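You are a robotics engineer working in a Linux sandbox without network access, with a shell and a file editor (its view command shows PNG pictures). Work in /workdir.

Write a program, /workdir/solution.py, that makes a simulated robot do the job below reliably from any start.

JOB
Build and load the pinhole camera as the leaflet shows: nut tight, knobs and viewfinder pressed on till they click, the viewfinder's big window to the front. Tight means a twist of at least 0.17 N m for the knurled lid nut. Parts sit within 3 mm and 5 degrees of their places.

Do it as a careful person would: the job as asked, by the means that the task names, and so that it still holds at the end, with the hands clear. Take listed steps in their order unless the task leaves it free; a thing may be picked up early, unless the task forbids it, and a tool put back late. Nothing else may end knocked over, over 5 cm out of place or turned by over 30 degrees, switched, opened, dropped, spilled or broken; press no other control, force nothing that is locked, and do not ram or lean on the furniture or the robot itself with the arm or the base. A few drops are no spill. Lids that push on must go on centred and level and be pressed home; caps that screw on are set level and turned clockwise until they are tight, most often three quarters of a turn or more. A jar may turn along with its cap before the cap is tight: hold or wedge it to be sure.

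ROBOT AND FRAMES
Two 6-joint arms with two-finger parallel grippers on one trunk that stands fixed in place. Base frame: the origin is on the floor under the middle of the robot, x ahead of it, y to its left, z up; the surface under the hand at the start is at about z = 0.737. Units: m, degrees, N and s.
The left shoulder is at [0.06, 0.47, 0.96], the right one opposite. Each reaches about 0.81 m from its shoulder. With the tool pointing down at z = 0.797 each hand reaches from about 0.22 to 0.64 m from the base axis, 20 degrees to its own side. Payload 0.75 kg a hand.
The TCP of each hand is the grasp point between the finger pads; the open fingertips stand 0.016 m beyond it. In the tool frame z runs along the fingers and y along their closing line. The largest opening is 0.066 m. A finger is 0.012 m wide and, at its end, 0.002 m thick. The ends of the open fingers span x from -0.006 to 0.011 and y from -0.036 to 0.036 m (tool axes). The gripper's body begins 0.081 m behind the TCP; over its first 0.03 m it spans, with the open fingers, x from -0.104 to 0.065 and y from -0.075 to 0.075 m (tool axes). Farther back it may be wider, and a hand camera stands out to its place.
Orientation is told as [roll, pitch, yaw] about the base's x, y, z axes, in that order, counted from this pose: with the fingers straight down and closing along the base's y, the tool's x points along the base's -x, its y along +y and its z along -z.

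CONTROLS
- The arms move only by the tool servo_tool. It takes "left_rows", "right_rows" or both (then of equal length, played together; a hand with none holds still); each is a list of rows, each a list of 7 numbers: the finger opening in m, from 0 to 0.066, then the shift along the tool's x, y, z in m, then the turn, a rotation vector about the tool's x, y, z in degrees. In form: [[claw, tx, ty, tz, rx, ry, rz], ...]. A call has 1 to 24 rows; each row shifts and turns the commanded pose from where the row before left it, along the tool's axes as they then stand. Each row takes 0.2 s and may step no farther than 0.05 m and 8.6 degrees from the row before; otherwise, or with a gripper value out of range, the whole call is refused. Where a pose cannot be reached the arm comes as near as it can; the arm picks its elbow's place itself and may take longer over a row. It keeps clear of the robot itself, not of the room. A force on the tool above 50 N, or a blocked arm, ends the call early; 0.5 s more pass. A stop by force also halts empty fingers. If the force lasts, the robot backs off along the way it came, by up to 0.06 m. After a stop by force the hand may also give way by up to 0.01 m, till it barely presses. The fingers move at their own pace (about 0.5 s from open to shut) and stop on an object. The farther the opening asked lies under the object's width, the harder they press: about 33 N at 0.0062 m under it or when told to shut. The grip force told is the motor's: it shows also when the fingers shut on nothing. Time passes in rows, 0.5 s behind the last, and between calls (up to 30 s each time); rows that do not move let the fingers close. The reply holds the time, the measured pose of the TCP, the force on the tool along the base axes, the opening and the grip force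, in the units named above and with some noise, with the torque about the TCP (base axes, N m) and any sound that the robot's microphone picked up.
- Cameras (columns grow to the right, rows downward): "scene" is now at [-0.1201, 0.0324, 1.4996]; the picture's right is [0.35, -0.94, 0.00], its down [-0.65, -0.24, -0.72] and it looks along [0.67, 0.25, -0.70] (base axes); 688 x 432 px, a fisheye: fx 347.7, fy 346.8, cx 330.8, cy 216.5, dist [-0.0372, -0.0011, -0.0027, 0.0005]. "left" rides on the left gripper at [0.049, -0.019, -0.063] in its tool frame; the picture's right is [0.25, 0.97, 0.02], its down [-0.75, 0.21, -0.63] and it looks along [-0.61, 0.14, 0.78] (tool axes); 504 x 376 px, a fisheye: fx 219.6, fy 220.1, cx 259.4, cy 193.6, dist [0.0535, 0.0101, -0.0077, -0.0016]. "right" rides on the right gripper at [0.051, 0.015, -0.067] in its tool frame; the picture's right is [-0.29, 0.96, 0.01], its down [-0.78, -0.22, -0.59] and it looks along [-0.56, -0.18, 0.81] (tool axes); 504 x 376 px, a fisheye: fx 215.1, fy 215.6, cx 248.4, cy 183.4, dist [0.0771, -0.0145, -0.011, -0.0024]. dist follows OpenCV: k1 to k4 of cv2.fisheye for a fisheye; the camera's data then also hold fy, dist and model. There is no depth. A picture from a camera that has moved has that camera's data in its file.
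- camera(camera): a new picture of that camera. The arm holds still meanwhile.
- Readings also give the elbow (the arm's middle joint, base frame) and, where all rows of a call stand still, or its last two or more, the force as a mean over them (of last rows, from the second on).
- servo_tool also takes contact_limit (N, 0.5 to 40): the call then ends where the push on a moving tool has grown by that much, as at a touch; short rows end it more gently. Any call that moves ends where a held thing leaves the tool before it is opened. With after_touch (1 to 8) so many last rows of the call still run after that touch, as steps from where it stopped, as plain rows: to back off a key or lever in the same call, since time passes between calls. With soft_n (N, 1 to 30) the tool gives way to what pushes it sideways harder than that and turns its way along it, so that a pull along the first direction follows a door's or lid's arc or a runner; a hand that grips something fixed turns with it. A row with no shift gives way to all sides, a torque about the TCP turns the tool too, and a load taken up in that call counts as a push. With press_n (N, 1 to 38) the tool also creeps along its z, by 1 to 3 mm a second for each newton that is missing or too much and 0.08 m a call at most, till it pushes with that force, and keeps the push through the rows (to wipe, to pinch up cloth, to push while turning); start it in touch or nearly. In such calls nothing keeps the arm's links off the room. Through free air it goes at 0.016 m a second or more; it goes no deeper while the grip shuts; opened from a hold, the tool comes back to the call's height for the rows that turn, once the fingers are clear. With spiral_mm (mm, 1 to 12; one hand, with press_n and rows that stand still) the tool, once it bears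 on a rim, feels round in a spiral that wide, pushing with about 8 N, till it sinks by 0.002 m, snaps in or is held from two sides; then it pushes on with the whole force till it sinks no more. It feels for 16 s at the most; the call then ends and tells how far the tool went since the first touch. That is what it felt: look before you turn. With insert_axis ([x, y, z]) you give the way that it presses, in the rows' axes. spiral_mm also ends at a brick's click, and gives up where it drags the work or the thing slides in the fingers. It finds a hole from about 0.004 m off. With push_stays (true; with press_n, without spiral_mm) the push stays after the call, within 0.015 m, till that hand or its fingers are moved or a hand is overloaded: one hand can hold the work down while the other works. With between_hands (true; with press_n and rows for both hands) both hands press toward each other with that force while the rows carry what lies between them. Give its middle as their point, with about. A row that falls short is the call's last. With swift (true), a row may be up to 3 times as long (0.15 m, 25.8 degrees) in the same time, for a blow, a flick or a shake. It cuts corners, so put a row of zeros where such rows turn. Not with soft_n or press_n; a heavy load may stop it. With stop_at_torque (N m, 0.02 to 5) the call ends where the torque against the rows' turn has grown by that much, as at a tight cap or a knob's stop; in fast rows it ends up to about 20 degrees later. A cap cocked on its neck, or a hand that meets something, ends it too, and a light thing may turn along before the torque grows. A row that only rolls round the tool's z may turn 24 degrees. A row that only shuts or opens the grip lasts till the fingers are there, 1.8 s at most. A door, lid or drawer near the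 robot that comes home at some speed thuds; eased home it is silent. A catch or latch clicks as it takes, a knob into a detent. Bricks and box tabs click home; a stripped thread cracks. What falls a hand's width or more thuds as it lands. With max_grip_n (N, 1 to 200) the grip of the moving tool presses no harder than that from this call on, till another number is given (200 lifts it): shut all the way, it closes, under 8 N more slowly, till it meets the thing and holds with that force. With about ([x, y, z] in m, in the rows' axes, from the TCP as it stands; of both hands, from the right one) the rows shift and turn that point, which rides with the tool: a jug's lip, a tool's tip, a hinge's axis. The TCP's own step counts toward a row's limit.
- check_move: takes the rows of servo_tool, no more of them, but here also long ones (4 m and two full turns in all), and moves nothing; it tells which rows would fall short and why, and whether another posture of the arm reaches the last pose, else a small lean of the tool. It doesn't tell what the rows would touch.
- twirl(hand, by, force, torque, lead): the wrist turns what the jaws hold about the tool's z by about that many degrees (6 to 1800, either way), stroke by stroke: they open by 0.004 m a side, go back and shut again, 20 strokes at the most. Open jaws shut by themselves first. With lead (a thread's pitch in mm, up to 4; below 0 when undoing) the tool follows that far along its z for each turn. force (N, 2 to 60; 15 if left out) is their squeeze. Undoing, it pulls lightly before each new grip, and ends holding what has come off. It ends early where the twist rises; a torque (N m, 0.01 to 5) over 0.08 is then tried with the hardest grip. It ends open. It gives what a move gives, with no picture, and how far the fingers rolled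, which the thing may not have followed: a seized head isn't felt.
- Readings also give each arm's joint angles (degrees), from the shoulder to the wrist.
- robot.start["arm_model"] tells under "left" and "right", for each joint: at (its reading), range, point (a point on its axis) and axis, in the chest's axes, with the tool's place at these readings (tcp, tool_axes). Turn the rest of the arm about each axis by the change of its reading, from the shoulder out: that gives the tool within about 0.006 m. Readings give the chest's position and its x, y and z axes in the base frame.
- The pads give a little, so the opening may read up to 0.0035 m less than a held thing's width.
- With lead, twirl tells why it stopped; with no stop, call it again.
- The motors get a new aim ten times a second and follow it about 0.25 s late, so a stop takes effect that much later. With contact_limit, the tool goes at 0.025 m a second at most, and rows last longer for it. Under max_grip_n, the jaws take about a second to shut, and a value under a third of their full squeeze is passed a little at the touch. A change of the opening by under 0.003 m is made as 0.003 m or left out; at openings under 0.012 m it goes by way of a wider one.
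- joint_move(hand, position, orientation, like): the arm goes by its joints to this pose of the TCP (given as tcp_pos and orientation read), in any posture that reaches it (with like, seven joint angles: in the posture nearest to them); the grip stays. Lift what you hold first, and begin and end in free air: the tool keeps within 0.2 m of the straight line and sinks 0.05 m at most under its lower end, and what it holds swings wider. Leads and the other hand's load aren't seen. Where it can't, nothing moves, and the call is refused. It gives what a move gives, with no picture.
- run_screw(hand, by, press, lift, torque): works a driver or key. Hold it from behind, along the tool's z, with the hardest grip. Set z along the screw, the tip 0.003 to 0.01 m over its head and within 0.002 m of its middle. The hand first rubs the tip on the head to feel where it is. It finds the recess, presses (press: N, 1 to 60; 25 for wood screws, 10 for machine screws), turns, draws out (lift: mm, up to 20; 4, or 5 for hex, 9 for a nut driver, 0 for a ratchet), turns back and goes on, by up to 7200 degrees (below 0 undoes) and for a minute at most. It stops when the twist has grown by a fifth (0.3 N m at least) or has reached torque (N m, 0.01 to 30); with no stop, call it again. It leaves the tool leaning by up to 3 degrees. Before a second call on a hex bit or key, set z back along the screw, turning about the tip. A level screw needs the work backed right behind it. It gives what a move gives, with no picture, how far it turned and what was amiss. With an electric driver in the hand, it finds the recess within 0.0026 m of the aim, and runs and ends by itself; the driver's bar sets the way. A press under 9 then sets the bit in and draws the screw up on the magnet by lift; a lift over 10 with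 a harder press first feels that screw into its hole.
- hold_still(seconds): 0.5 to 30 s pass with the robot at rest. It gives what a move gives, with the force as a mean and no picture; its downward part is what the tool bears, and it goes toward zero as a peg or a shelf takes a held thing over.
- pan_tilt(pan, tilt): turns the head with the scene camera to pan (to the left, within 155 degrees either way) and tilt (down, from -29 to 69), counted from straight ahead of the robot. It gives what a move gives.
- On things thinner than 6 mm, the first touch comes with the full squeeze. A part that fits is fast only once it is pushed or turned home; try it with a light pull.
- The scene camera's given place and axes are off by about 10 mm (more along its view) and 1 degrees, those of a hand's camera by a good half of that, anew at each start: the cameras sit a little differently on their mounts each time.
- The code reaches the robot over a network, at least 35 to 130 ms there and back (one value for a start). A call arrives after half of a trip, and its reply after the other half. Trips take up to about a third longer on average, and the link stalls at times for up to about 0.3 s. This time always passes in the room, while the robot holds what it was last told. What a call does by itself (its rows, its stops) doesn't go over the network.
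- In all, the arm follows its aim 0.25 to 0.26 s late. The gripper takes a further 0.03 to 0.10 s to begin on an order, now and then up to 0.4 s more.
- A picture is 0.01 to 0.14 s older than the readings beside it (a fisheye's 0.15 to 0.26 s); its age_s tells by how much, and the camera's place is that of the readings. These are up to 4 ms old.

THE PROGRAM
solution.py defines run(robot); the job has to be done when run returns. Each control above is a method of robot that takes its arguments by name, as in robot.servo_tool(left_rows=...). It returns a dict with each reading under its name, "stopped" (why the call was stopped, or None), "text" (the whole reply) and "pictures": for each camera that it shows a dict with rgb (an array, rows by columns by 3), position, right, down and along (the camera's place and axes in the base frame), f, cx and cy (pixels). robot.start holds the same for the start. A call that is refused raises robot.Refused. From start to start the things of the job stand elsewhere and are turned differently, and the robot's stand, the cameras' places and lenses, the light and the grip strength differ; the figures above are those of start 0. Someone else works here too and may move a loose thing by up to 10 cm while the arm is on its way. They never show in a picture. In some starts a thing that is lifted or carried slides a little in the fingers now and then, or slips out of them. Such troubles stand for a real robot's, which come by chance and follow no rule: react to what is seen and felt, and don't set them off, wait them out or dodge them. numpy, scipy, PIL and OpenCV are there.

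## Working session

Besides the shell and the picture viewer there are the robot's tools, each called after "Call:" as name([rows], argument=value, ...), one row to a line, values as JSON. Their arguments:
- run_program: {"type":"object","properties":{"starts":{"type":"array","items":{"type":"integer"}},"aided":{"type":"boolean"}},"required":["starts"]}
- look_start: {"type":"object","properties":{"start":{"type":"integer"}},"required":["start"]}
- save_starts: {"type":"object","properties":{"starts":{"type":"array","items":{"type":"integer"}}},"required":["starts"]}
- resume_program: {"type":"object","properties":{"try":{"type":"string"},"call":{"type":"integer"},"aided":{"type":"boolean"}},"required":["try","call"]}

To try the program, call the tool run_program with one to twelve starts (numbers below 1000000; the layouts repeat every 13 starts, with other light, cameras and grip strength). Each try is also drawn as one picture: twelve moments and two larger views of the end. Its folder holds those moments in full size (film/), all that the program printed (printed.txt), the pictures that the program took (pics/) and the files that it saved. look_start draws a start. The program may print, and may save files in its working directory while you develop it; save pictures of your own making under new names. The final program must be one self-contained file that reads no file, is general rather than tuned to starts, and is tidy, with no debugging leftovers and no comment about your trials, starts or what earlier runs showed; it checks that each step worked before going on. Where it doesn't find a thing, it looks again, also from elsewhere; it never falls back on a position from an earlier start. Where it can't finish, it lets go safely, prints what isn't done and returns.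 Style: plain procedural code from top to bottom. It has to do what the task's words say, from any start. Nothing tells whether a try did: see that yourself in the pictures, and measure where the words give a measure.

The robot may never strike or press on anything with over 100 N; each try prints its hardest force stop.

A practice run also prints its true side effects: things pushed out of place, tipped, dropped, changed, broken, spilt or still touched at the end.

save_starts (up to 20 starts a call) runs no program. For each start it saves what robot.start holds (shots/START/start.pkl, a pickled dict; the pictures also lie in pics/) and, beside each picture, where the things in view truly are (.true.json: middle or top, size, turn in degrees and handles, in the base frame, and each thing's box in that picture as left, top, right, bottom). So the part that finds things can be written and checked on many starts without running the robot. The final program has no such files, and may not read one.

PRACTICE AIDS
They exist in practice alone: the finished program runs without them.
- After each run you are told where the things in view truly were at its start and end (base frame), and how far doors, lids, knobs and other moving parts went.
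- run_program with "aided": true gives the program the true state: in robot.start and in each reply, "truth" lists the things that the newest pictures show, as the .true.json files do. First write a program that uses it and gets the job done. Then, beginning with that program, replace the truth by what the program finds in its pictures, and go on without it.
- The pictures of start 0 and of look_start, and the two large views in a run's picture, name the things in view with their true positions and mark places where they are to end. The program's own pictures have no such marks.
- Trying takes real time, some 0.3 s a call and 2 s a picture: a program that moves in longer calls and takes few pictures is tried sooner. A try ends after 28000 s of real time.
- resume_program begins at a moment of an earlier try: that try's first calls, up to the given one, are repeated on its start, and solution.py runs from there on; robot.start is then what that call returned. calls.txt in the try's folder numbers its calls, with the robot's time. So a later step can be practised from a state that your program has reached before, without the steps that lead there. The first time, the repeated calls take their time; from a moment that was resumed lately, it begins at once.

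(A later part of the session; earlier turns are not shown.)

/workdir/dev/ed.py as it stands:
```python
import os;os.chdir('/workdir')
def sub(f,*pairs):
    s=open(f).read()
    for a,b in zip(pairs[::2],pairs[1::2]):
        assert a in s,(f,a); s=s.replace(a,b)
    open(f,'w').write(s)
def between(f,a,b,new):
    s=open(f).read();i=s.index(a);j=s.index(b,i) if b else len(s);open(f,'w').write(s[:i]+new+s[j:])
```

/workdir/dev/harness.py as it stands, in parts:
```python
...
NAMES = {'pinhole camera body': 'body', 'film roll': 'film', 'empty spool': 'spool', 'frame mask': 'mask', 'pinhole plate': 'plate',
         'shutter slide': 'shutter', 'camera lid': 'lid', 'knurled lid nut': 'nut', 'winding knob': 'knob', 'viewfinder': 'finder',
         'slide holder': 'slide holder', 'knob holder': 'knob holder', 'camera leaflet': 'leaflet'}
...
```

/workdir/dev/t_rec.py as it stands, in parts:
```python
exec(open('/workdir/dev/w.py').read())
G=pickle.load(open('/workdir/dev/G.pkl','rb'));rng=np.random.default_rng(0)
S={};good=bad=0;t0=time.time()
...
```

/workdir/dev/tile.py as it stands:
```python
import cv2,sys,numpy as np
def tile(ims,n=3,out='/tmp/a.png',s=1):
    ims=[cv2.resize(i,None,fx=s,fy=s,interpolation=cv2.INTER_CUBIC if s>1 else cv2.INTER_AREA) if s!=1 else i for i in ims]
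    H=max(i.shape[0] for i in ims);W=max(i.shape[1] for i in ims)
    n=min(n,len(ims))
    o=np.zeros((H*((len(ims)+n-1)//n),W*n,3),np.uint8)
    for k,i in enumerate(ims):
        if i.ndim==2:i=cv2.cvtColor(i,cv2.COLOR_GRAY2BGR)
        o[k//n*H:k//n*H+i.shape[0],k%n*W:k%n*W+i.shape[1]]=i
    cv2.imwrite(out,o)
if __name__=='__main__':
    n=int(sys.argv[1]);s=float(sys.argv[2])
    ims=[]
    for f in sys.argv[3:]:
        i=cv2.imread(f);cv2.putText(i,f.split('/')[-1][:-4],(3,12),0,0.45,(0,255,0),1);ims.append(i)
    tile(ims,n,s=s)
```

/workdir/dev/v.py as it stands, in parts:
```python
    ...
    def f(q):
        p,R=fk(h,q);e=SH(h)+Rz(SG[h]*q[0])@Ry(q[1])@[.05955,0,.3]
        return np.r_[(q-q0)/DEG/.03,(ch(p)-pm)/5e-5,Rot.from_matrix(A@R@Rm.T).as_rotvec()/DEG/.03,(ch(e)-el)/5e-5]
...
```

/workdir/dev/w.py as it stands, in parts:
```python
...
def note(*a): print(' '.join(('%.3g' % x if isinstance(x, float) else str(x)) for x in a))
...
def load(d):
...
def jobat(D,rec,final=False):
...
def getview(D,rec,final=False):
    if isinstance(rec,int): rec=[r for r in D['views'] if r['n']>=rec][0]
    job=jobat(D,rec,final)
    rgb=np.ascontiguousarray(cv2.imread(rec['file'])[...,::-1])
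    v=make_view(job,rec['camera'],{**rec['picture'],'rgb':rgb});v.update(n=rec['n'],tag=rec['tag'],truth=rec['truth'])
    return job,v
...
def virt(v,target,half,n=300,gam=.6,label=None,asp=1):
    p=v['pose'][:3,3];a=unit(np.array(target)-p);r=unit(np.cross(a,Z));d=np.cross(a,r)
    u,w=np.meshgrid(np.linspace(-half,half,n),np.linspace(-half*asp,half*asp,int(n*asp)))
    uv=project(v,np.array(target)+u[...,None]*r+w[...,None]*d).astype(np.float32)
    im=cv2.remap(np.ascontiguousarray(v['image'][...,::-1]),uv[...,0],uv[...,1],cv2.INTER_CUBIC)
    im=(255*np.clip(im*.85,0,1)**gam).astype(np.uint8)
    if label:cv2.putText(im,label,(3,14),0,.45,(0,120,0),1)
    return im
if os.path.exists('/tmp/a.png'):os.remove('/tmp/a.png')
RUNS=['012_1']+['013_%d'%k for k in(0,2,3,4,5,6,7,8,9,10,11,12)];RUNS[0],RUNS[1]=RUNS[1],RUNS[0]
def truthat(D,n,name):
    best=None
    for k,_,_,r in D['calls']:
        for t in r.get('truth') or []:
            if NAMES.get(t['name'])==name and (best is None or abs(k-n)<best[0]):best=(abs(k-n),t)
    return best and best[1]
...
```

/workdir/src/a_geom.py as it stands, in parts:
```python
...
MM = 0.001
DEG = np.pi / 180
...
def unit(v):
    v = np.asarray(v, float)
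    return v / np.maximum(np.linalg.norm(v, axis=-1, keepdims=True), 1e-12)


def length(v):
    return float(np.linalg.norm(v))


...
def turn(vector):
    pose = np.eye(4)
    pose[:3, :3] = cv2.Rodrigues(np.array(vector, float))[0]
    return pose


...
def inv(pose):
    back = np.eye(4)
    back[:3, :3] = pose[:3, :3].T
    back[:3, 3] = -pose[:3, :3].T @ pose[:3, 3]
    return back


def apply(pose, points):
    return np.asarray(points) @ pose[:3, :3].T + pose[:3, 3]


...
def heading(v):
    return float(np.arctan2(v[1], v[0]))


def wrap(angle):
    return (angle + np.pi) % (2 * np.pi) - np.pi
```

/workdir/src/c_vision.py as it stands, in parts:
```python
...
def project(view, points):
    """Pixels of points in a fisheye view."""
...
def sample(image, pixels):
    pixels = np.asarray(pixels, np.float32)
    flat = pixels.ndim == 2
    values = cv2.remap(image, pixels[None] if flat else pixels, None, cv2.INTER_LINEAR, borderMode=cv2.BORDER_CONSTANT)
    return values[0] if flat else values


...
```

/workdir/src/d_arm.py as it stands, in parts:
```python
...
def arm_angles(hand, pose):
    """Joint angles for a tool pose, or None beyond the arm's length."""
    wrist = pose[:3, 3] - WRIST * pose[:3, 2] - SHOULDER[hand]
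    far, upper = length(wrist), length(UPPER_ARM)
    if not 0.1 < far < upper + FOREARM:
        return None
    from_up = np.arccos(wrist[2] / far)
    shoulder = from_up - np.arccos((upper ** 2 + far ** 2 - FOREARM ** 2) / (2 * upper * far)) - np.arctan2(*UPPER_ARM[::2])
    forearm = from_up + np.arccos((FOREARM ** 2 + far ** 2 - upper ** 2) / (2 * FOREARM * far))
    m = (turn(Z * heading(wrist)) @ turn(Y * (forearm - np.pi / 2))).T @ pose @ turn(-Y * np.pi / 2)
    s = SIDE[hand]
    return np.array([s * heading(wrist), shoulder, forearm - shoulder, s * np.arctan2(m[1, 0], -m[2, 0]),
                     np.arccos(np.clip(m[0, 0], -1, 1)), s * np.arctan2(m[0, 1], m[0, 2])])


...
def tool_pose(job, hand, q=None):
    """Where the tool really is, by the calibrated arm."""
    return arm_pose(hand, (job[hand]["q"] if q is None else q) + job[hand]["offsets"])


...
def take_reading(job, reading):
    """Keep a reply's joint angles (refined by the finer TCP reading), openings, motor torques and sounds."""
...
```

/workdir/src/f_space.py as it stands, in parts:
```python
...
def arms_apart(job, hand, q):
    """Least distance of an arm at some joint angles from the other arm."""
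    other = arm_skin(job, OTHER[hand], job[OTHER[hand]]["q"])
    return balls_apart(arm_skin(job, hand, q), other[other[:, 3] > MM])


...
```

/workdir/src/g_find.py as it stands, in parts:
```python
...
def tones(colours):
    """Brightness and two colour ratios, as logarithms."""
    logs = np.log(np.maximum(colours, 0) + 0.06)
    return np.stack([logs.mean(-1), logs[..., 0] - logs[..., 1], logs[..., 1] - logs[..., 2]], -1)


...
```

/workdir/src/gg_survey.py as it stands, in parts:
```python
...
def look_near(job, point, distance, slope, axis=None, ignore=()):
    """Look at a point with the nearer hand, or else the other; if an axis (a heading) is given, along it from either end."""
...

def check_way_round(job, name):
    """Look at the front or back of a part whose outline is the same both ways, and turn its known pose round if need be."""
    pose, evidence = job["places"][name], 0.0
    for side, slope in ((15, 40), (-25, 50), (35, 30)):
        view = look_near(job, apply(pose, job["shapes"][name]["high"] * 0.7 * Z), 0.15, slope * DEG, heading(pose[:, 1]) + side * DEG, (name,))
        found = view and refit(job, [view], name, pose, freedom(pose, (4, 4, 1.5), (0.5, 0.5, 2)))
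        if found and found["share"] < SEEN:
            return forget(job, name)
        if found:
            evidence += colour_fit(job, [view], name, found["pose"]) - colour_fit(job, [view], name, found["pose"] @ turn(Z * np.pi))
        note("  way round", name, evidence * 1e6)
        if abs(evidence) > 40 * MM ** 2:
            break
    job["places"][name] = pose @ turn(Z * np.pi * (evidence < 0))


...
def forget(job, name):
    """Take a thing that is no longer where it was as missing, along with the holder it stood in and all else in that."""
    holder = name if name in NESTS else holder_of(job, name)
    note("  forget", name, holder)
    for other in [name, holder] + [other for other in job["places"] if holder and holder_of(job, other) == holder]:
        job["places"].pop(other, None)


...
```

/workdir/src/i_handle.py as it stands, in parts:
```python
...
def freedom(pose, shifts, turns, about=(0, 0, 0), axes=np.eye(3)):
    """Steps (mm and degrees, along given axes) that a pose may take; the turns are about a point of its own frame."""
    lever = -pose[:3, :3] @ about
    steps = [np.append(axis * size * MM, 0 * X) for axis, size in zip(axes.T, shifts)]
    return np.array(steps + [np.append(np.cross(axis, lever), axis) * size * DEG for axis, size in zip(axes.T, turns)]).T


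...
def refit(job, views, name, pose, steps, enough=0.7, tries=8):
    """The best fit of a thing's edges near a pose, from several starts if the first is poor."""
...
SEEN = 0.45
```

```bash
cd /workdir && for k in 3 4 10 12 8; do echo == $k; ./n 025_$k | grep -E 'stroke|FITTED nut|steady' | cut -c1-100 | head -16; done
```

```text
== 3
575 FITTED nut TRUE off [0.2 -0.5 3.9] yaw -66 tilt 0
588 steady 58 180 56.2
642 stroke -0.00268 39 [28 32 31 31 34 28] 0.335 20.7 [-0.5 -1.7 -2.1]
== 4
576 FITTED nut TRUE off [0.4 0.4 4.5] yaw 159 tilt 0
595 steady 50 180 59.3
641 stroke 0.0425 27 [1 6 2 2 2 -1] 0.0773 20.9 [-0.1 0.8 2.1]
680 stroke 0.019 27 [6 0 -1 -2 -1 5] 0.0701 20.9 [0.3 1.5 0.1]
723 stroke 0.0448 27 [1 -5 -6 -2 -2 -4] 0.0623 20.9 [1.1 0.5 -0.4]
764 stroke 0.056 29 [-4 1 12 23 24 24] 0.245 20.9 [0.5 -2.4 -0.8]
784 stroke -0.00287 7 [21 20 17 14 11 -10] 0.236 17.5 [7.5 -1.4 -0.9]
806 stroke 0.00739 5 [0 27 25 28 7 1] 0.278 17.5 [5.1 -3.8 -0.8]
821 stroke 0.0207 4 [0 0 23 22 7 -1] 0.229 16.7 [5.4 -3.9 -2.4]
834 stroke -0.0378 0 [0 0 0 0 0 0] 0 0 [2.3 1.6 3.3]
844 stroke -0.0414 0 [0 0 0 0 0 0] 0 0 [-1.2 2.3 2.3]
854 stroke -0.00249 0 [0 0 0 0 0 0] 0 7.2 [0.1 0 0]
863 stroke -0.00482 0 [0 0 0 0 0 0] 0 0 [-0.2 0 -1.5]
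873 stroke -0.011 0 [0 0 0 0 0 0] 0 0 [-1.7 1.3 0.5]
894 steady 50 180 59.3
925 stroke 0.00464 5 [0 27 18 24 26 -7] 0.268 18.2 [4.5 -1.2 0.9]
== 10
633 FITTED nut TRUE off [0.3 -0.6 3.6] yaw 157 tilt 0
647 steady 50 180 56.5
699 stroke 0.0321 27 [1 1 -2 0 1 4] 0.078 21.3 [-1.1 -4.9 -2]
714 stroke 0.0475 2 [0 0 0 0 -2 -1] 0 20 [-0.1 0.2 0.1]
751 stroke 0.0438 27 [6 2 -3 4 2 3] 0.0861 19.8 [-0.2 -1.9 -0.8]
790 stroke 0.0699 27 [3 7 2 -4 2 0] 0.0715 19.8 [-1.1 -1.1 -0.6]
827 stroke 0.0181 24 [2 6 9 20 23 20] 0.231 20 [-1.4 0.4 0.1]
844 stroke 0.0429 1 [0 0 0 0 0 -10] 0 16.5 [7.4 1.4 3.4]
866 stroke 0.00315 5 [0 3 32 32 17 1] 0.325 15.8 [5.2 -2.5 -0.3]
882 stroke 0.0386 0 [0 0 0 0 0 0] 0 0 [1.2 5.8 4.3]
905 stroke 0.0617 1 [0 0 0 0 0 -11] 0 0 [5 -1.1 -1.7]
915 stroke 0.0737 0 [0 0 0 0 0 0] 0 0 [0 1.8 1.1]
928 stroke 0.0668 0 [0 0 0 0 0 0] 0 0 [-2.9 2.4 0.6]
938 stroke 0.047 0 [0 0 0 0 0 0] 0 0 [-0.3 -0.6 -1.4]
961 steady 44 180 56.3
987 stroke 0.0312 7 [19 16 16 16 8 7] 0.187 15.5 [-8.3 4.8 -0.9]
== 12
714 FITTED nut TRUE off [0.4 0.4 4.6] yaw 159 tilt 0
728 steady 50 180 57.9
767 stroke 0.00706 25 [1 0 3 9 9 -4] 0.114 21.9 [-0.4 -0.9 -0.8]
806 stroke 0.0438 27 [1 2 0 -2 4 2] 0.0568 20.7 [-0.4 0.5 0.3]
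820 stroke 0.0252 0 [0 0 0 0 0 0] 0 20.4 [-0.4 0.6 2.7]
856 stroke 0.0397 24 [1 0 -3 -4 -1 0] 0.0401 20.4 [-0.7 0.5 0.9]
900 stroke 0.0369 27 [13 8 8 13 9 -1] 0.184 20.4 [-0.3 -0.9 -3.3]
931 stroke -0.000418 18 [23 24 29 29 36 42] 0.419 20.4 [-0.3 -2 -0.9]
== 8
567 FITTED nut TRUE off [0.2 -0.5 4.2] yaw -41 tilt 0
579 steady 50 180 55.4
618 stroke 0.0656 27 [-7 6 3 4 3 9] 0.094 19.5 [-0.4 -1 -1.4]
670 stroke -0.00453 32 [-3 2 0 4 2 3] 0.157 19.5 [-0.4 -0.3 0.3]
712 stroke -0.0178 32 [4 6 5 4 5 5] 0.14 19.5 [-1.1 -0.8 -0.2]
752 stroke 0.0423 29 [-6 -4 -2 -7 -2 -6] 0.119 19.5 [-0.7 -0.3 -0.9]
771 stroke -0.0222 8 [13 31 31 24 38 38] 0.384 19.5 [0.8 -1 -0.9]
```

```bash
cd /workdir && cat > dev/nut.py <<'E'
exec(open('/workdir/dev/w.py').read())
run,a,b=sys.argv[1],int(sys.argv[2]),int(sys.argv[3])
D=load(run);job=jobat(D,D['views'][-1]);rows=[]
for k,nm,kw,r in D['calls']:
    if a<=k<=b:
        T={NAMES.get(t['name']):t for t in r.get('truth') or []};take_reading(job,r);tool=tool_pose(job,'right')
        n=T.get('nut');B=T['body']
        rows.append([k,job['right']['q'][5]/DEG,n['yaw'],n['tilt'],(n['centre'][2]-B['centre'][2])/MM-40*job['scale'],100*-tool[:3,2]@r['right_ft_torque'],*r['right_force'],r['right_grasp_force'],arms_apart(job,'right',job['right']['q'])/MM,*(apply(inv(tool),np.array(n['centre']))/MM)])
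for name,c in zip('call q6 yaw tilt z tq fx fy fz grip apart nx ny nz'.split(),np.array(rows).T): print('%-5s'%name,' '.join('%d'%round(x) for x in c))
E
python3 dev/nut.py 025_3 615 643; python3 dev/nut.py 025_4 755 786; python3 dev/nut.py 025_10 818 846
```

```text
call  615 616 617 618 619 620 621 622 623 624 625 626 627 628 629 630 631 632 633 634 635 636 637 638 639 640 641 642 643
q6    -16 -4 7 19 31 43 55 67 79 92 104 115 118 121 124 127 130 133 136 139 142 145 148 150 152 155 157 159 159
yaw   71 59 47 35 23 10 -2 -14 -26 -38 -50 -62 -65 -68 -70 -74 -77 -80 -83 -86 -89 -92 -95 -98 -99 -102 -105 -106 -106
tilt  0 0 0 0 0 0 0 0 0 0 0 0 0 0 0 0 0 0 0 0 0 0 0 0 0 0 0 0 0
z     4 4 4 4 4 4 4 4 4 4 4 3 3 3 3 3 3 3 3 3 3 3 3 3 3 3 3 3 3
tq    2 6 4 3 4 3 6 4 4 4 6 23 25 27 25 31 28 34 30 31 32 39 36 32 34 35 36 36 1
fx    3 2 0 -1 1 -4 -3 -5 -1 4 -2 -8 -3 -6 -1 -7 -7 -5 -6 -8 -6 -6 -8 5 -5 -5 5 -5 -6
fy    7 4 0 0 1 -10 -6 -10 -2 4 -7 -16 -8 -11 -3 -14 -16 -9 -15 -15 -13 -13 -15 8 -11 -11 8 -11 -14
fz    0 0 0 0 0 0 0 -1 0 -1 1 0 0 0 -1 0 0 0 0 0 0 -1 1 1 0 0 0 0 0
grip  25 25 25 24 25 25 24 25 25 24 24 24 25 25 24 25 25 25 25 25 24 25 25 25 25 25 25 24 25
apart 20 26 36 32 32 30 31 31 31 35 34 28 27 26 26 25 25 25 25 25 26 27 28 29 30 31 32 33 33
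nx    1 1 2 2 3 3 3 4 4 4 4 4 3 3 3 3 3 3 3 3 3 2 2 2 2 2 2 2 2
ny    3 3 3 3 2 2 2 1 0 -1 -1 -2 -2 -2 -2 -2 -2 -2 -2 -2 -3 -3 -3 -3 -3 -3 -3 -3 -3
nz    10 10 10 10 10 10 10 10 10 10 10 11 11 11 11 11 11 11 11 11 11 11 11 11 11 11 11 11 11
call  755 756 757 758 759 760 761 762 763 764 765 766 767 768 769 770 771 772 773 774 775 776 777 778 779 780 781 782 783 784 785 786
q6    83 95 107 119 132 143 155 158 160 162 162 162 -26 -167 -168 -168 -168 -168 -166 -164 -162 -161 -161 -151 -147 -145 -141 -138 -135 -131 -131 -131
yaw   0 -12 -24 -36 -48 -59 -70 -72 -74 -76 -76 -76 -76 -76 -76 -76 -76 -76 -76 -76 -76 -76 -76 -76 -77 -77 -77 -77 -78 -78 -78 -78
tilt  0 0 0 0 0 0 0 0 0 0 0 0 0 0 0 0 0 0 0 0 0 0 0 0 0 0 0 0 0 1 1 1
z     1 1 1 1 1 1 1 1 1 1 1 1 1 1 1 1 1 1 1 1 1 1 1 1 1 1 1 1 1 1 1 1
tq    10 7 10 2 1 6 17 29 30 30 1 -1 -2 -6 1 2 -4 -4 2 4 3 -2 -3 29 23 20 19 14 13 -3 -1 -1
fx    1 6 4 5 7 7 6 3 5 4 0 1 8 0 -2 -2 -2 3 -4 7 9 6 5 -2 3 7 8 13 6 6 3 2
fy    3 10 7 8 11 10 8 5 10 6 2 3 15 0 -3 -4 -5 7 -7 16 16 7 8 -5 2 10 14 19 8 4 5 3
fz    0 1 0 1 0 0 0 0 -1 -1 1 -3 -2 -2 -1 -2 -1 0 -4 1 0 0 0 0 0 -1 0 1 1 1 -1 -1
grip  25 25 25 25 25 25 25 25 25 25 25 0 0 0 0 0 0 0 0 0 0 23 23 22 23 24 24 25 23 22 30 0
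apart 37 39 33 30 30 32 37 38 40 41 41 40 18 36 36 35 35 34 34 33 32 37 37 35 35 35 34 34 35 36 37 37
nx    5 4 3 1 0 -2 -3 -3 -4 -4 -4 -4 2 -5 -5 -7 -7 -8 -8 -8 -8 -8 -8 -8 -8 -9 -10 -10 -12 -16 -19 -18
ny    -6 -6 -6 -7 -7 -7 -6 -6 -6 -5 -5 -4 6 -3 -1 0 -1 0 0 0 0 -2 -2 -1 0 0 2 2 2 2 2 2
nz    13 13 13 13 13 13 13 13 13 13 13 13 13 13 13 13 13 13 13 12 12 13 13 13 13 13 12 12 12 12 13 13
call  818 819 820 821 822 823 824 825 826 827 828 829 830 831 832 833 834 835 836 837 838 839 840 841 842 843 844 845 846
q6    27 39 51 63 75 87 99 110 113 116 116 116 -70 -164 -164 -164 -163 -164 -164 -164 -164 -162 -160 -158 -158 -158 -145 -145 -145
yaw   15 3 -9 -21 -33 -45 -57 -66 -68 -69 -69 -69 -69 -69 -69 -69 -69 -69 -69 -69 -69 -69 -69 -69 -69 -69 -70 -70 -70
tilt  1 1 1 1 1 1 1 0 0 0 0 0 0 0 0 0 0 0 0 0 0 0 0 0 0 0 0 0 0
z     2 2 2 1 1 1 1 1 1 1 1 1 1 1 1 1 1 1 1 1 1 1 1 1 1 1 1 1 1
tq    0 3 5 2 4 8 15 22 25 22 -1 -8 -2 -4 -7 12 2 0 5 -2 0 5 3 8 3 5 -6 -5 -2
fx    -6 -4 -4 0 -7 -2 -1 0 -1 -1 2 2 5 0 -4 10 -10 8 -10 3 -7 -7 -9 0 -9 -10 11 -4 -6
fy    -13 -7 -7 -2 -12 -2 -3 0 -2 -1 4 5 10 2 -7 19 -20 15 -20 6 -11 -16 -16 1 -20 -19 14 -9 -8
fz    0 0 -1 0 0 0 0 0 0 0 0 -2 1 0 2 -3 3 -5 1 -6 -3 -5 -4 -2 0 -1 1 -1 -2
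grip  25 25 25 25 25 26 25 25 25 26 26 0 0 0 0 0 0 0 0 0 0 0 0 0 25 25 21 20 20
apart 23 24 29 29 25 23 22 13 12 10 10 10 21 22 20 24 20 22 21 22 21 20 20 18 24 24 26 32 32
nx    -2 -2 -1 0 0 0 0 1 1 1 1 1 -1 -1 0 0 1 -2 1 -2 -3 -4 -4 -5 -4 -5 -10 -15 -15
ny    4 4 3 3 3 1 1 0 0 0 0 0 2 -1 -2 -3 -3 -1 -3 -2 -2 -2 -2 -1 -3 -4 -3 -5 -5
nz    11 11 11 12 12 12 12 12 12 12 12 12 14 14 10 16 9 16 9 13 13 15 15 15 15 15 15 17 17
```

```bash
cd /workdir && cat > /tmp/t.py <<'E'
exec(open('/workdir/dev/w.py').read())
D=load('025_3');job=jobat(D,D['views'][-1]);q0=None
for k,nm,kw,r in D['calls']:
    if k in (604,610,616,622,624,625,626,627,629,632,635,638,641,642,643,644):
        take_reading(job,r);q=np.concatenate([job['left']['q'],job['right']['q']])/DEG;q0=q if q0 is None else q0
        B=[t for t in r['truth'] if 'body' in t['name']][0]
        print(k,(q-q0).round(1),r['left_ft_torque'],r['right_ft_torque'],B['yaw'],B['tilt'],B['centre'])
import matplotlib;matplotlib.use('Agg');import matplotlib.pyplot as plt
E
python3 /tmp/t.py 2>&1 | sed 's/  */ /g'; cat > /tmp/t.py <<'E'
exec(open('/workdir/dev/w.py').read())
im=np.full((660,1300,3),255,np.uint8)
for i,run in enumerate(['024_5','024_6']+['025_%d'%k for k in (0,3,4,7,8,9,10,11,12)]):
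    D=load(run);job=jobat(D,D['views'][-1]);tot=0;last=None;y0=55+58*i
    a=[int(l.split()[0]) for l in D['notes'] if 'steady' in l][0];b=[int(l.split()[0]) for l in D['notes'] if 'stroke' in l][-1]
    cv2.line(im,(0,y0),(1300,y0),(200,200,200));cv2.putText(im,run,(2,y0-30),0,.4,(0,0,0))
    for k,nm,kw,r in D['calls']:
        if a<=k<=b:
            T={NAMES.get(t['name']):t for t in r.get('truth') or []}
            if 'nut' not in T: continue
            y=T['nut']['yaw'];tot+=0 if last is None else (last-y+180)%360-180;last=y
            if r['right_grasp_force']>10: cv2.circle(im,(int(50+tot*.85),int(y0+r['right_ft_torque'][2]*-110)),1,(200,0,0),-1)
            else: cv2.line(im,(int(50+tot*.85),y0),(int(50+tot*.85),y0-10),(0,0,255))
cv2.imwrite('/tmp/a.png',im)
E
python3 /tmp/t.py
```

```text
604 [0. 0. 0. 0. 0. 0. 0. 0. 0. 0. 0. 0.] [-0.24, 0.02, -0.17] [-0.14, 0.04, 0.05] -78.0 0 [0.313, -0.004, 0.795]
610 [ 0.1 -0. -0. 0. -0. -0.1 0.1 0. -0.1 0. 0. 71.8] [-0.17, -0.04, -0.1] [0.28, -0.09, 0.04] -79.0 0 [0.312, -0.005, 0.795]
616 [ 0.2 0. -0.1 0. -0. -0.4 0.1 0. -0.1 -0.1 0.1 144.3] [-0.13, -0.11, -0.05] [-0.13, 0.17, 0.06] -79.0 0 [0.312, -0.005, 0.795]
622 [ 0.2 0. -0.1 0.1 -0. -0.2 -0. 0. -0. -0.1 0.2 215.8] [-0.04, -0.07, -0.02] [0.31, -0.09, 0.04] -79.0 0 [0.312, -0.006, 0.795]
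624 [ 0.2 0. -0.1 0.1 -0.1 -0.2 -0.1 0. 0.1 -0.1 0.1 240. ] [-0.03, -0.13, -0.05] [0.01, 0.09, 0.04] -79.0 0 [0.312, -0.005, 0.795]
625 [ 0.2 0. -0.1 0.1 -0.1 -0.3 -0.1 0. 0. -0.1 0.2 252. ] [-0.01, -0.09, -0.06] [0.37, -0.09, 0.06] -79.0 0 [0.312, -0.005, 0.795]
626 [ 0.2 0. -0.1 0.1 -0.1 -0.3 -0.1 0. 0. -0.1 0.2 263.5] [0.09, -0.01, 0.01] [0.31, -0.15, 0.23] -79.0 0 [0.312, -0.005, 0.795]
627 [ 0.2 0. -0.1 0.1 -0.2 -0.3 -0.1 0. 0. -0.1 0.2 266.4] [0.03, -0.05, -0.07] [0.27, -0.02, 0.25] -79.0 0 [0.312, -0.005, 0.795]
629 [ 0.2 0. -0.1 0.1 -0.2 -0.3 -0.1 -0. 0.1 -0.1 0.2 272.1] [-0.1, -0.04, -0.09] [0.26, -0.01, 0.25] -79.0 0 [0.312, -0.005, 0.795]
632 [ 0.2 0. -0.1 0.1 -0.2 -0.3 -0. -0. 0.1 -0.1 0.3 281.2] [-0.09, 0.01, -0.1] [0.28, -0.01, 0.34] -79.0 0 [0.312, -0.005, 0.795]
635 [ 0.2 0. -0.1 0.1 -0.1 -0.4 -0. -0. 0.1 -0.1 0.4 290.3] [0.23, 0.0, -0.09] [0.31, 0.06, 0.32] -79.0 0 [0.312, -0.005, 0.795]
638 [ 0.2 0. -0.1 0.1 -0.1 -0.4 -0. -0. 0.1 -0. 0.4 298.9] [0.02, -0.08, -0.09] [-0.55, 0.39, 0.32] -79.0 0 [0.312, -0.005, 0.795]
641 [ 0.2 0. -0.1 0.1 -0.1 -0.4 -0. 0. 0. -0.1 0.4 305.9] [-0.07, -0.05, -0.12] [-0.49, 0.38, 0.36] -79.0 0 [0.312, -0.005, 0.795]
642 [ 0.2 0. -0.1 0.1 -0.1 -0.4 -0. 0. 0.1 -0. 0.4 307.1] [-0.01, -0.02, -0.13] [0.32, 0.05, 0.36] -79.0 0 [0.312, -0.005, 0.795]
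643 [ 0.2 0. -0.1 0.1 -0.1 -0.4 -0. 0. 0.1 -0. 0.4 307.2] [0.23, -0.02, -0.02] [0.53, 0.04, 0.01] -79.0 0 [0.312, -0.005, 0.795]
644 [ 0.2 0. -0.1 0.1 -0.1 -0. -0. 0. 0. -0.1 0.4 307.2] [-0.37, 0.08, -0.09] [0.23, -0.01, -0.01] -79.0 0 [0.312, -0.005, 0.795]
Traceback (most recent call last):
 File "/tmp/t.py", line 8, in <module>
 import matplotlib;matplotlib.use('Agg');import matplotlib.pyplot as plt
 ^^^^^^^^^^^^^^^^^
ModuleNotFoundError: No module named 'matplotlib'Traceback (most recent call last):
  File "/tmp/t.py", line 12, in <module>
    if r['right_grasp_force']>10: cv2.circle(im,(int(50+tot*.85),int(y0+r['right_ft_torque'][2]*-110)),1,(200,0,0),-1)
       ~^^^^^^^^^^^^^^^^^^^^^
KeyError: 'right_grasp_force'
```

View /tmp/a.png

```text
The path /tmp/a.png does not exist. Please provide a valid path.
```

```bash
cd /workdir && sed -i "s/r\['right_grasp_force'\]>10/r.get('right_grasp_force',0)>10/" /tmp/t.py; python3 /tmp/t.py
```

```text
(no output)
```

View /tmp/a.png

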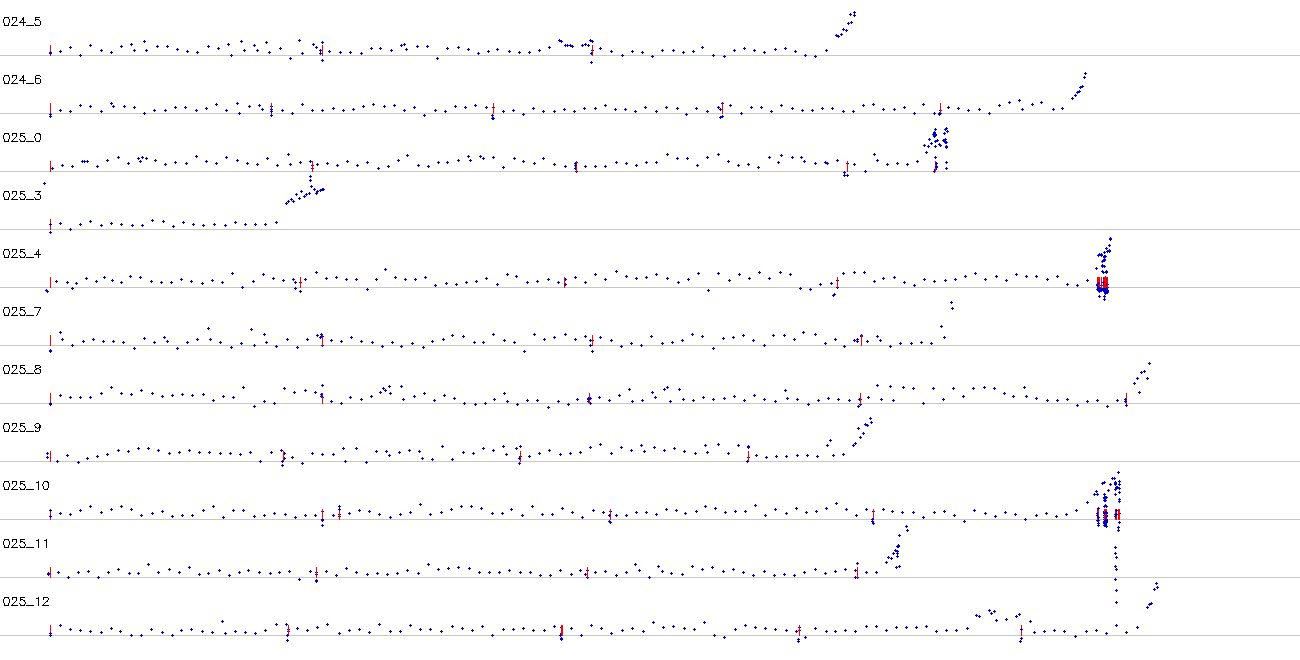

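```bash
cd /workdir && cat > /tmp/t.py <<'E'
exec(open('/workdir/dev/w.py').read())
for i,run in enumerate(['024_5','024_6']+['025_%d'%k for k in (0,3,4,7,8,9,10,11,12)]):
    D=load(run);job=jobat(D,D['views'][-1]);out=[]
    a=[int(l.split()[0]) for l in D['notes'] if 'seat nut' in l][0];b=[int(l.split()[0]) for l in D['notes'] if 'stroke' in l][0]
    for k,nm,kw,r in D['calls']:
        if a<=k<=b-15:
            T={NAMES.get(t['name']):t for t in r.get('truth') or []}
            if 'nut' not in T or 'body' not in T: continue
            z=(T['nut']['centre'][2]-T['body']['centre'][2])/MM-40*job['scale'];s='%d/%d'%(round(z),T['nut']['tilt'])
            if z<11 and s not in out[-1:]: out.append(s)
    print(run,' '.join(out),[l.split('[')[1][-22:-2] for l in D['notes'] if 'entered' in l and a<=int(l.split()[0])<=b])
D=load('025_3');ims=[]
for r in D['views']:
    if 560<r['n']<720:
        j,v=getview(D,r);p=apply(j['places']['body'],.085*Z)
        if length(v['pose'][:3,3]-p)<.19: ims.append(virt(v,p,.03,200,label='%d'%v['n'],asp=.8))
tile(ims,6)
E
python3 /tmp/t.py
```

```text
024_5 -48/0 4/1 3/0 2/0 3/0 2/0 ['44 -0.71  0.63 -0.74']
024_6 -50/0 6/3 4/0 ['61 -0.79  1.01  0.49']
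025_0 -55/0 6/2 4/1 4/0 4/1 ['05 -0.05 -0.62  0.08']
025_3 -51/0 4/0 3/0 ['49  0.53 -2.2   0.87']
025_4 -53/1 7/1 5/0 5/1 4/1 ['73  0.31 -1.16  0.23']
025_7 -60/1 8/0 4/0 3/0 ['07 -0.4  -0.55  0.04']
025_8 -40/2 6/0 4/0 4/1 3/1 ['74  0.21  0.73  0.47']
025_9 -46/1 6/1 3/0 2/0 3/0 2/0 ['64 -0.51 -0.38  0.65']
025_10 -52/0 5/1 4/0 ['39 -0.32 -1.25  0.19']
025_11 -50/0 5/2 4/1 4/0 3/0 4/0 3/0 ['91 -1.25  1.22 -0.13']
025_12 -53/1 8/1 6/1 5/0 4/0 ['95 -0.43 -1.1  -0.19']
```

View /tmp/a.png

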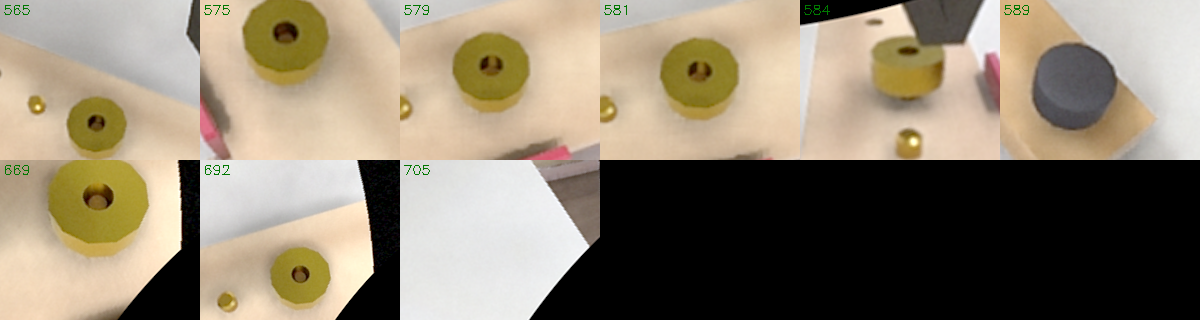

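```bash
cd /workdir && ./n 025_9 92 126 'bring|move' | cut -c1-120; ./n 025_12 509 605 'spot|STRAINED' | cut -c1-120; cat > /tmp/t.py <<'E'
exec(open('/workdir/dev/w.py').read())
for run,ks,h,nm in(('025_3',(121,123),'left','body'),('025_7',(96,98,100),'right','body'),('025_7',(70,84),'right','lid'),('025_4',(214,216,217),'left','plate'),('025_4',(214,216,217),'left','slide holder')):
    D=load(run)
    for k,_,kw,r in D['calls']:
        if k in ks:
            t=truthat(D,k,nm);print(run,k,r[h+'_joint angles'],r[h+'_force'],nm,t['centre'],t['yaw'],t['tilt'])
ims=[]
for run in ('025_1','025_9','025_10','025_11','025_12','025_2','025_8','025_0'):
  D=load(run)
  for l in D['notes']:
    if 'way round' in l:
        n=int(l.split()[0]);nm=l.split()[3];j,v=getview(D,n);ims.append(virt(v,apply(j['places'][nm],j['shapes'][nm]['high']*.65*Z),.028,130,label=run[4:]+' '+l.split()[-1]))
tile(ims,10)
E
python3 /tmp/t.py
```

```text
95 place body 0.905 1106 [-0.1 0 0.3] [-0.1 0.1 0.1]
104 down 3.18 [-1.3 -0.2]
111 place body 0.902 1110 [0.3 0 -0.4] [0 -0.1 0]
121 down -4.38 [1 -1.5]
123 closed body 8.3 5.79 [-4.1 -0.2 -2.8]
509 place body 0.914 271 [0.2 -0.1 0] [0.1 -0.2 0.1]
509 FITTED spool TRUE off [-1.1 0 -0.2] yaw 173 tilt 0
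509 move lid ('right', 2.94, 30)
515 place lid 0.978 641 [0.3 1.1 0.5] [-0.2 -0.2 -0.1]
524 down 1.19 [-0.2 0.2]
526 closed lid 5.4 6.83 [1.1 0.6 0.8]
528 REPLY servo_tool {'stopped in row 6 (right hand)': 'the held thing left the tool; the commanded pose is now the meas
529 LOST lid
551 survey [] []
551 fetch lid ('right', 3.67, 13)
555 place lid 0.96 530 [0.9 0.1 -0.2] [0.2 -0.5 -0.3]
559 down 5.09 [0.5 1.4]
562 fetch lid ('right', 3.85, 13)
568 place lid 0.975 523 [-0.2 -0.1 0.1] [-0.3 0.5 0.2]
574 down 4.47 [-0.1 2.7]
577 move lid ('right', 2.76, 30)
582 place lid 0.972 703 [-0.4 0.2 -0.1] [-0.2 0.1 -0.1]
587 down 3.09 [1.3 2]
590 move lid ('right', 2.89, 31)
596 place lid 0.969 588 [0.4 -0.3 -0.1] [0.2 -0.2 0]
602 down 2.9 [2 0.7]
604 closed lid 57.6 58 [-2 2.5 3]
025_3 121 [31.2, 55.0, 0.0, 46.3, 12.5, 63.1, 139.8] [-1.1, 0.5, -11.9] body [0.58, 0.109, 0.795] 174.0 0
025_3 123 [32.9, 55.8, 0.0, 31.8, 9.2, 80.7, 132.5] [13.6, -9.2, 1.9] body [0.567, 0.105, 0.858] 161.0 5
025_7 96 [39.6, 56.2, 0.0, 48.5, 8.9, 39.9, -0.1] [8.9, 7.2, -11.1] body [0.57, 0.002, 0.793] -164.0 1
025_7 98 [39.7, 56.2, 0.0, 39.4, 8.0, 53.5, 0.8] [12.6, 10.9, 2.3] body [0.564, -0.003, 0.83] -164.0 6
025_7 100 [39.6, 56.0, 0.0, 34.3, 7.9, 64.0, 1.0] [12.8, 11.4, 3.3] body [0.55, -0.016, 0.85] -164.0 11Traceback (most recent call last):
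  File "/tmp/t.py", line 6, in <module>
    t=truthat(D,k,nm);print(run,k,r[h+'_joint angles'],r[h+'_force'],nm,t['centre'],t['yaw'],t['tilt'])
                                  ~^^^^^^^^^^^^^^^^^^^
KeyError: 'right_joint angles'
```

View /tmp/a.png

```text
The path /tmp/a.png does not exist. Please provide a valid path.
```

```bash
cd /workdir && sed -i "s/r\[h+'_joint angles'\],r\[h+'_force'\]/''/; s/(('025_3',(121,123),'left','body'),('025_7',(96,98,100),'right','body'),/(/" /tmp/t.py; python3 /tmp/t.py
```

```text
025_7 70  lid [0.384, -0.082, 0.75] -163.0 0
025_7 84  lid [0.353, -0.01, 0.75] -162.0 0
025_4 214  plate [0.563, 0.415, 0.782] -67.0 2
025_4 216  plate [0.563, 0.414, 0.782] -62.0 2
025_4 217  plate [0.56, 0.413, 0.782] -62.0 4
025_4 214  slide holder [0.562, 0.414, 0.752] -67.0 0
025_4 216  slide holder [0.562, 0.414, 0.752] -62.0 0
025_4 217  slide holder [0.562, 0.414, 0.752] -62.0 0
```

View /tmp/a.png

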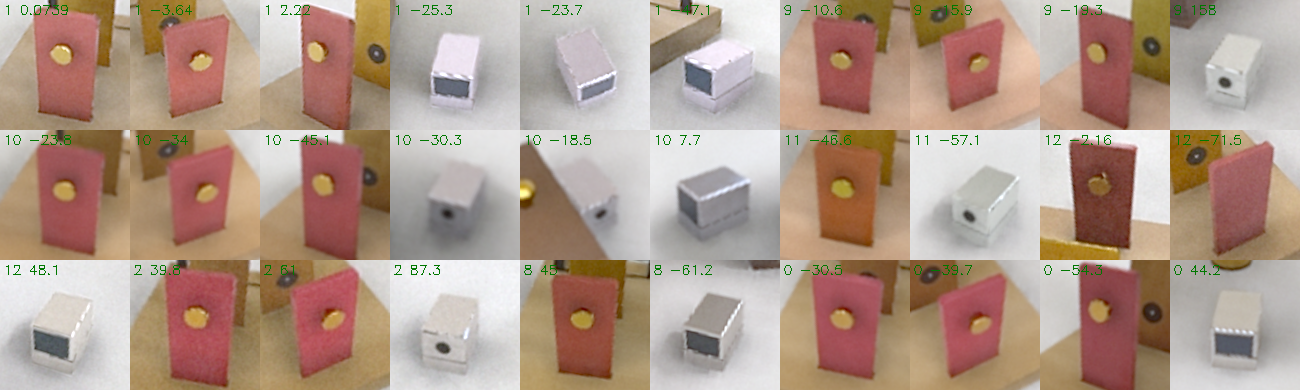

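```bash
cd /workdir && cat > /tmp/e.py <<'E'
exec(open('/workdir/dev/ed.py').read())
between('src/gg_survey.py','def check_way_round','def holder_of','''def facing_evidence(job, view, name, pose):
    """From -1 to 1: how well the face that a view shows of the shutter or the viewfinder agrees with its way round in a pose.

    The shutter has a light boss on its front; the viewfinder has a dark eyehole on its back, and an even window on its front."""
    near = np.sign(apply(inv(pose), view["pose"][:3, 3])[1])
    x, z = (np.mgrid[-8:8.1:0.5, 40:60:0.5] if name == "shutter" else np.mgrid[-5.5:5.6:0.5, 10.5:17.6:0.5]).reshape(2, -1)
    face = np.column_stack([x, 0 * x + near * (2 if name == "shutter" else 13), z]) * job["scale"] * MM
    tone = tones(sample(cv2.GaussianBlur(view["image"], (0, 0), 0.8), project(view, apply(pose, face))))
    if name == "shutter":
        return float(-near * np.clip((np.median(tone[:, 1]) - np.percentile(tone[:, 1], 3) - 0.19) / 0.12, -1, 1))
    return float(near * np.clip((np.percentile(tone[:, 0], 65) - np.percentile(tone[:, 0], 3) - 0.3) / 0.2, -1, 1))


def check_way_round(job, name):
    """Look at the front or back of a part whose outline is the same both ways, and turn its known pose round if need be."""
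    pose, evidence = job["places"][name], 0.0
    for side, slope in ((10, 35), (-20, 45), (25, 25), (-5, 50)):
        view = look_near(job, apply(pose, job["shapes"][name]["high"] * 0.7 * Z), 0.15, slope * DEG, heading(pose[:, 1]) + side * DEG, (name,))
        found = view and refit(job, [view], name, pose, freedom(pose, (4, 4, 0.5), (0.1, 0.1, 1)))
        if found and found["share"] < SEEN and not evidence:
            return forget(job, name)
        if found and found["share"] > SEEN:
            squareness = abs(unit(apply(inv(pose), view["pose"][:3, 3]))[1])
            evidence += facing_evidence(job, view, name, found["pose"]) * min(1, 2 * squareness) ** 2
        note("  way round", name, evidence)
        if abs(evidence) > 1.3:
            break
    job["places"][name] = pose @ turn(Z * np.pi * (evidence < 0))


''')
E
python3 /tmp/e.py; cat > /tmp/t.py <<'E'
exec(open('/workdir/dev/w.py').read())
s=open('/workdir/src/gg_survey.py').read();exec(s[s.index('def facing_ev'):s.index('def check_way')].replace(', -1, 1)',', -9, 9)'))
res={};G=pickle.load(open('/workdir/dev/G.pkl','rb'));ims=[]
for run in (['024_5','024_6']+['025_%d'%k for k in (0,1,2,3,4,7,8,9,10,11,12)] if sys.argv[1]=='0' else RUNS):
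  D=load(run)
  L=[(int(l.split()[0]),l.split()[3]) for l in D['notes'] if 'way round' in l] or [(r['n'],r['tag']) for r in D['views'] if r['tag'] in('shutter','finder')]
  for n,nm in L:
        j,v=getview(D,n,run in G)
        if run in G: j['places']=dict(G[run][0])
        p=j['places'][nm];t=truthat(D,n,nm)
        if abs(wrap(heading(p[:,0])-t['yaw']*DEG))>2: p=p@turn(Z*np.pi)
        for flip in (0,1):
            T=turn(Z*np.pi*flip);f=refit(j,[v],nm,p@T,freedom(p,(4,4,.5),(.1,.1,1)));e=unit(apply(inv(p),v['pose'][:3,3]))[1]
            if abs(e)>.35 and f['share']>SEEN:
                ev=facing_evidence(j,v,nm,f['pose']@T);res.setdefault((nm,'front' if e<0 else 'back'),[]).append(round(ev,1))
                if ev<.3: print(run,n,nm,flip,round(e,2),round(f['share'],2),round(ev,1))
for k in res: print(k,len(res[k]),np.percentile(res[k],(0,10,50,100)))
E
python3 /tmp/t.py 0 > /tmp/o0 2>&1 & python3 /tmp/t.py 1 >/tmp/o1 2>&1; wait; cat /tmp/o0 /tmp/o1
```

```text
025_10 128 finder 0 -0.49 0.76 0.2
025_10 128 finder 1 -0.49 0.75 0.1
('shutter', 'back') 6 [0.9 0.9 1.  1.3]
('finder', 'back') 16 [2.6  2.75 4.85 7.  ]
('shutter', 'front') 42 [1.2 2.5 3.  4.2]
('finder', 'front') 22 [0.1 0.9 1.2 1.4]
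013_10 57 finder 0 0.48 0.62 -0.9
013_10 57 finder 1 0.48 0.62 -0.9
('shutter', 'front') 22 [1.2 2.3 3.2 4. ]
('shutter', 'back') 14 [0.8  0.86 1.1  1.4 ]
('finder', 'front') 22 [0.7 0.9 1.1 1.4]
('finder', 'back') 14 [-0.9   0.51  4.2   6.  ]
```

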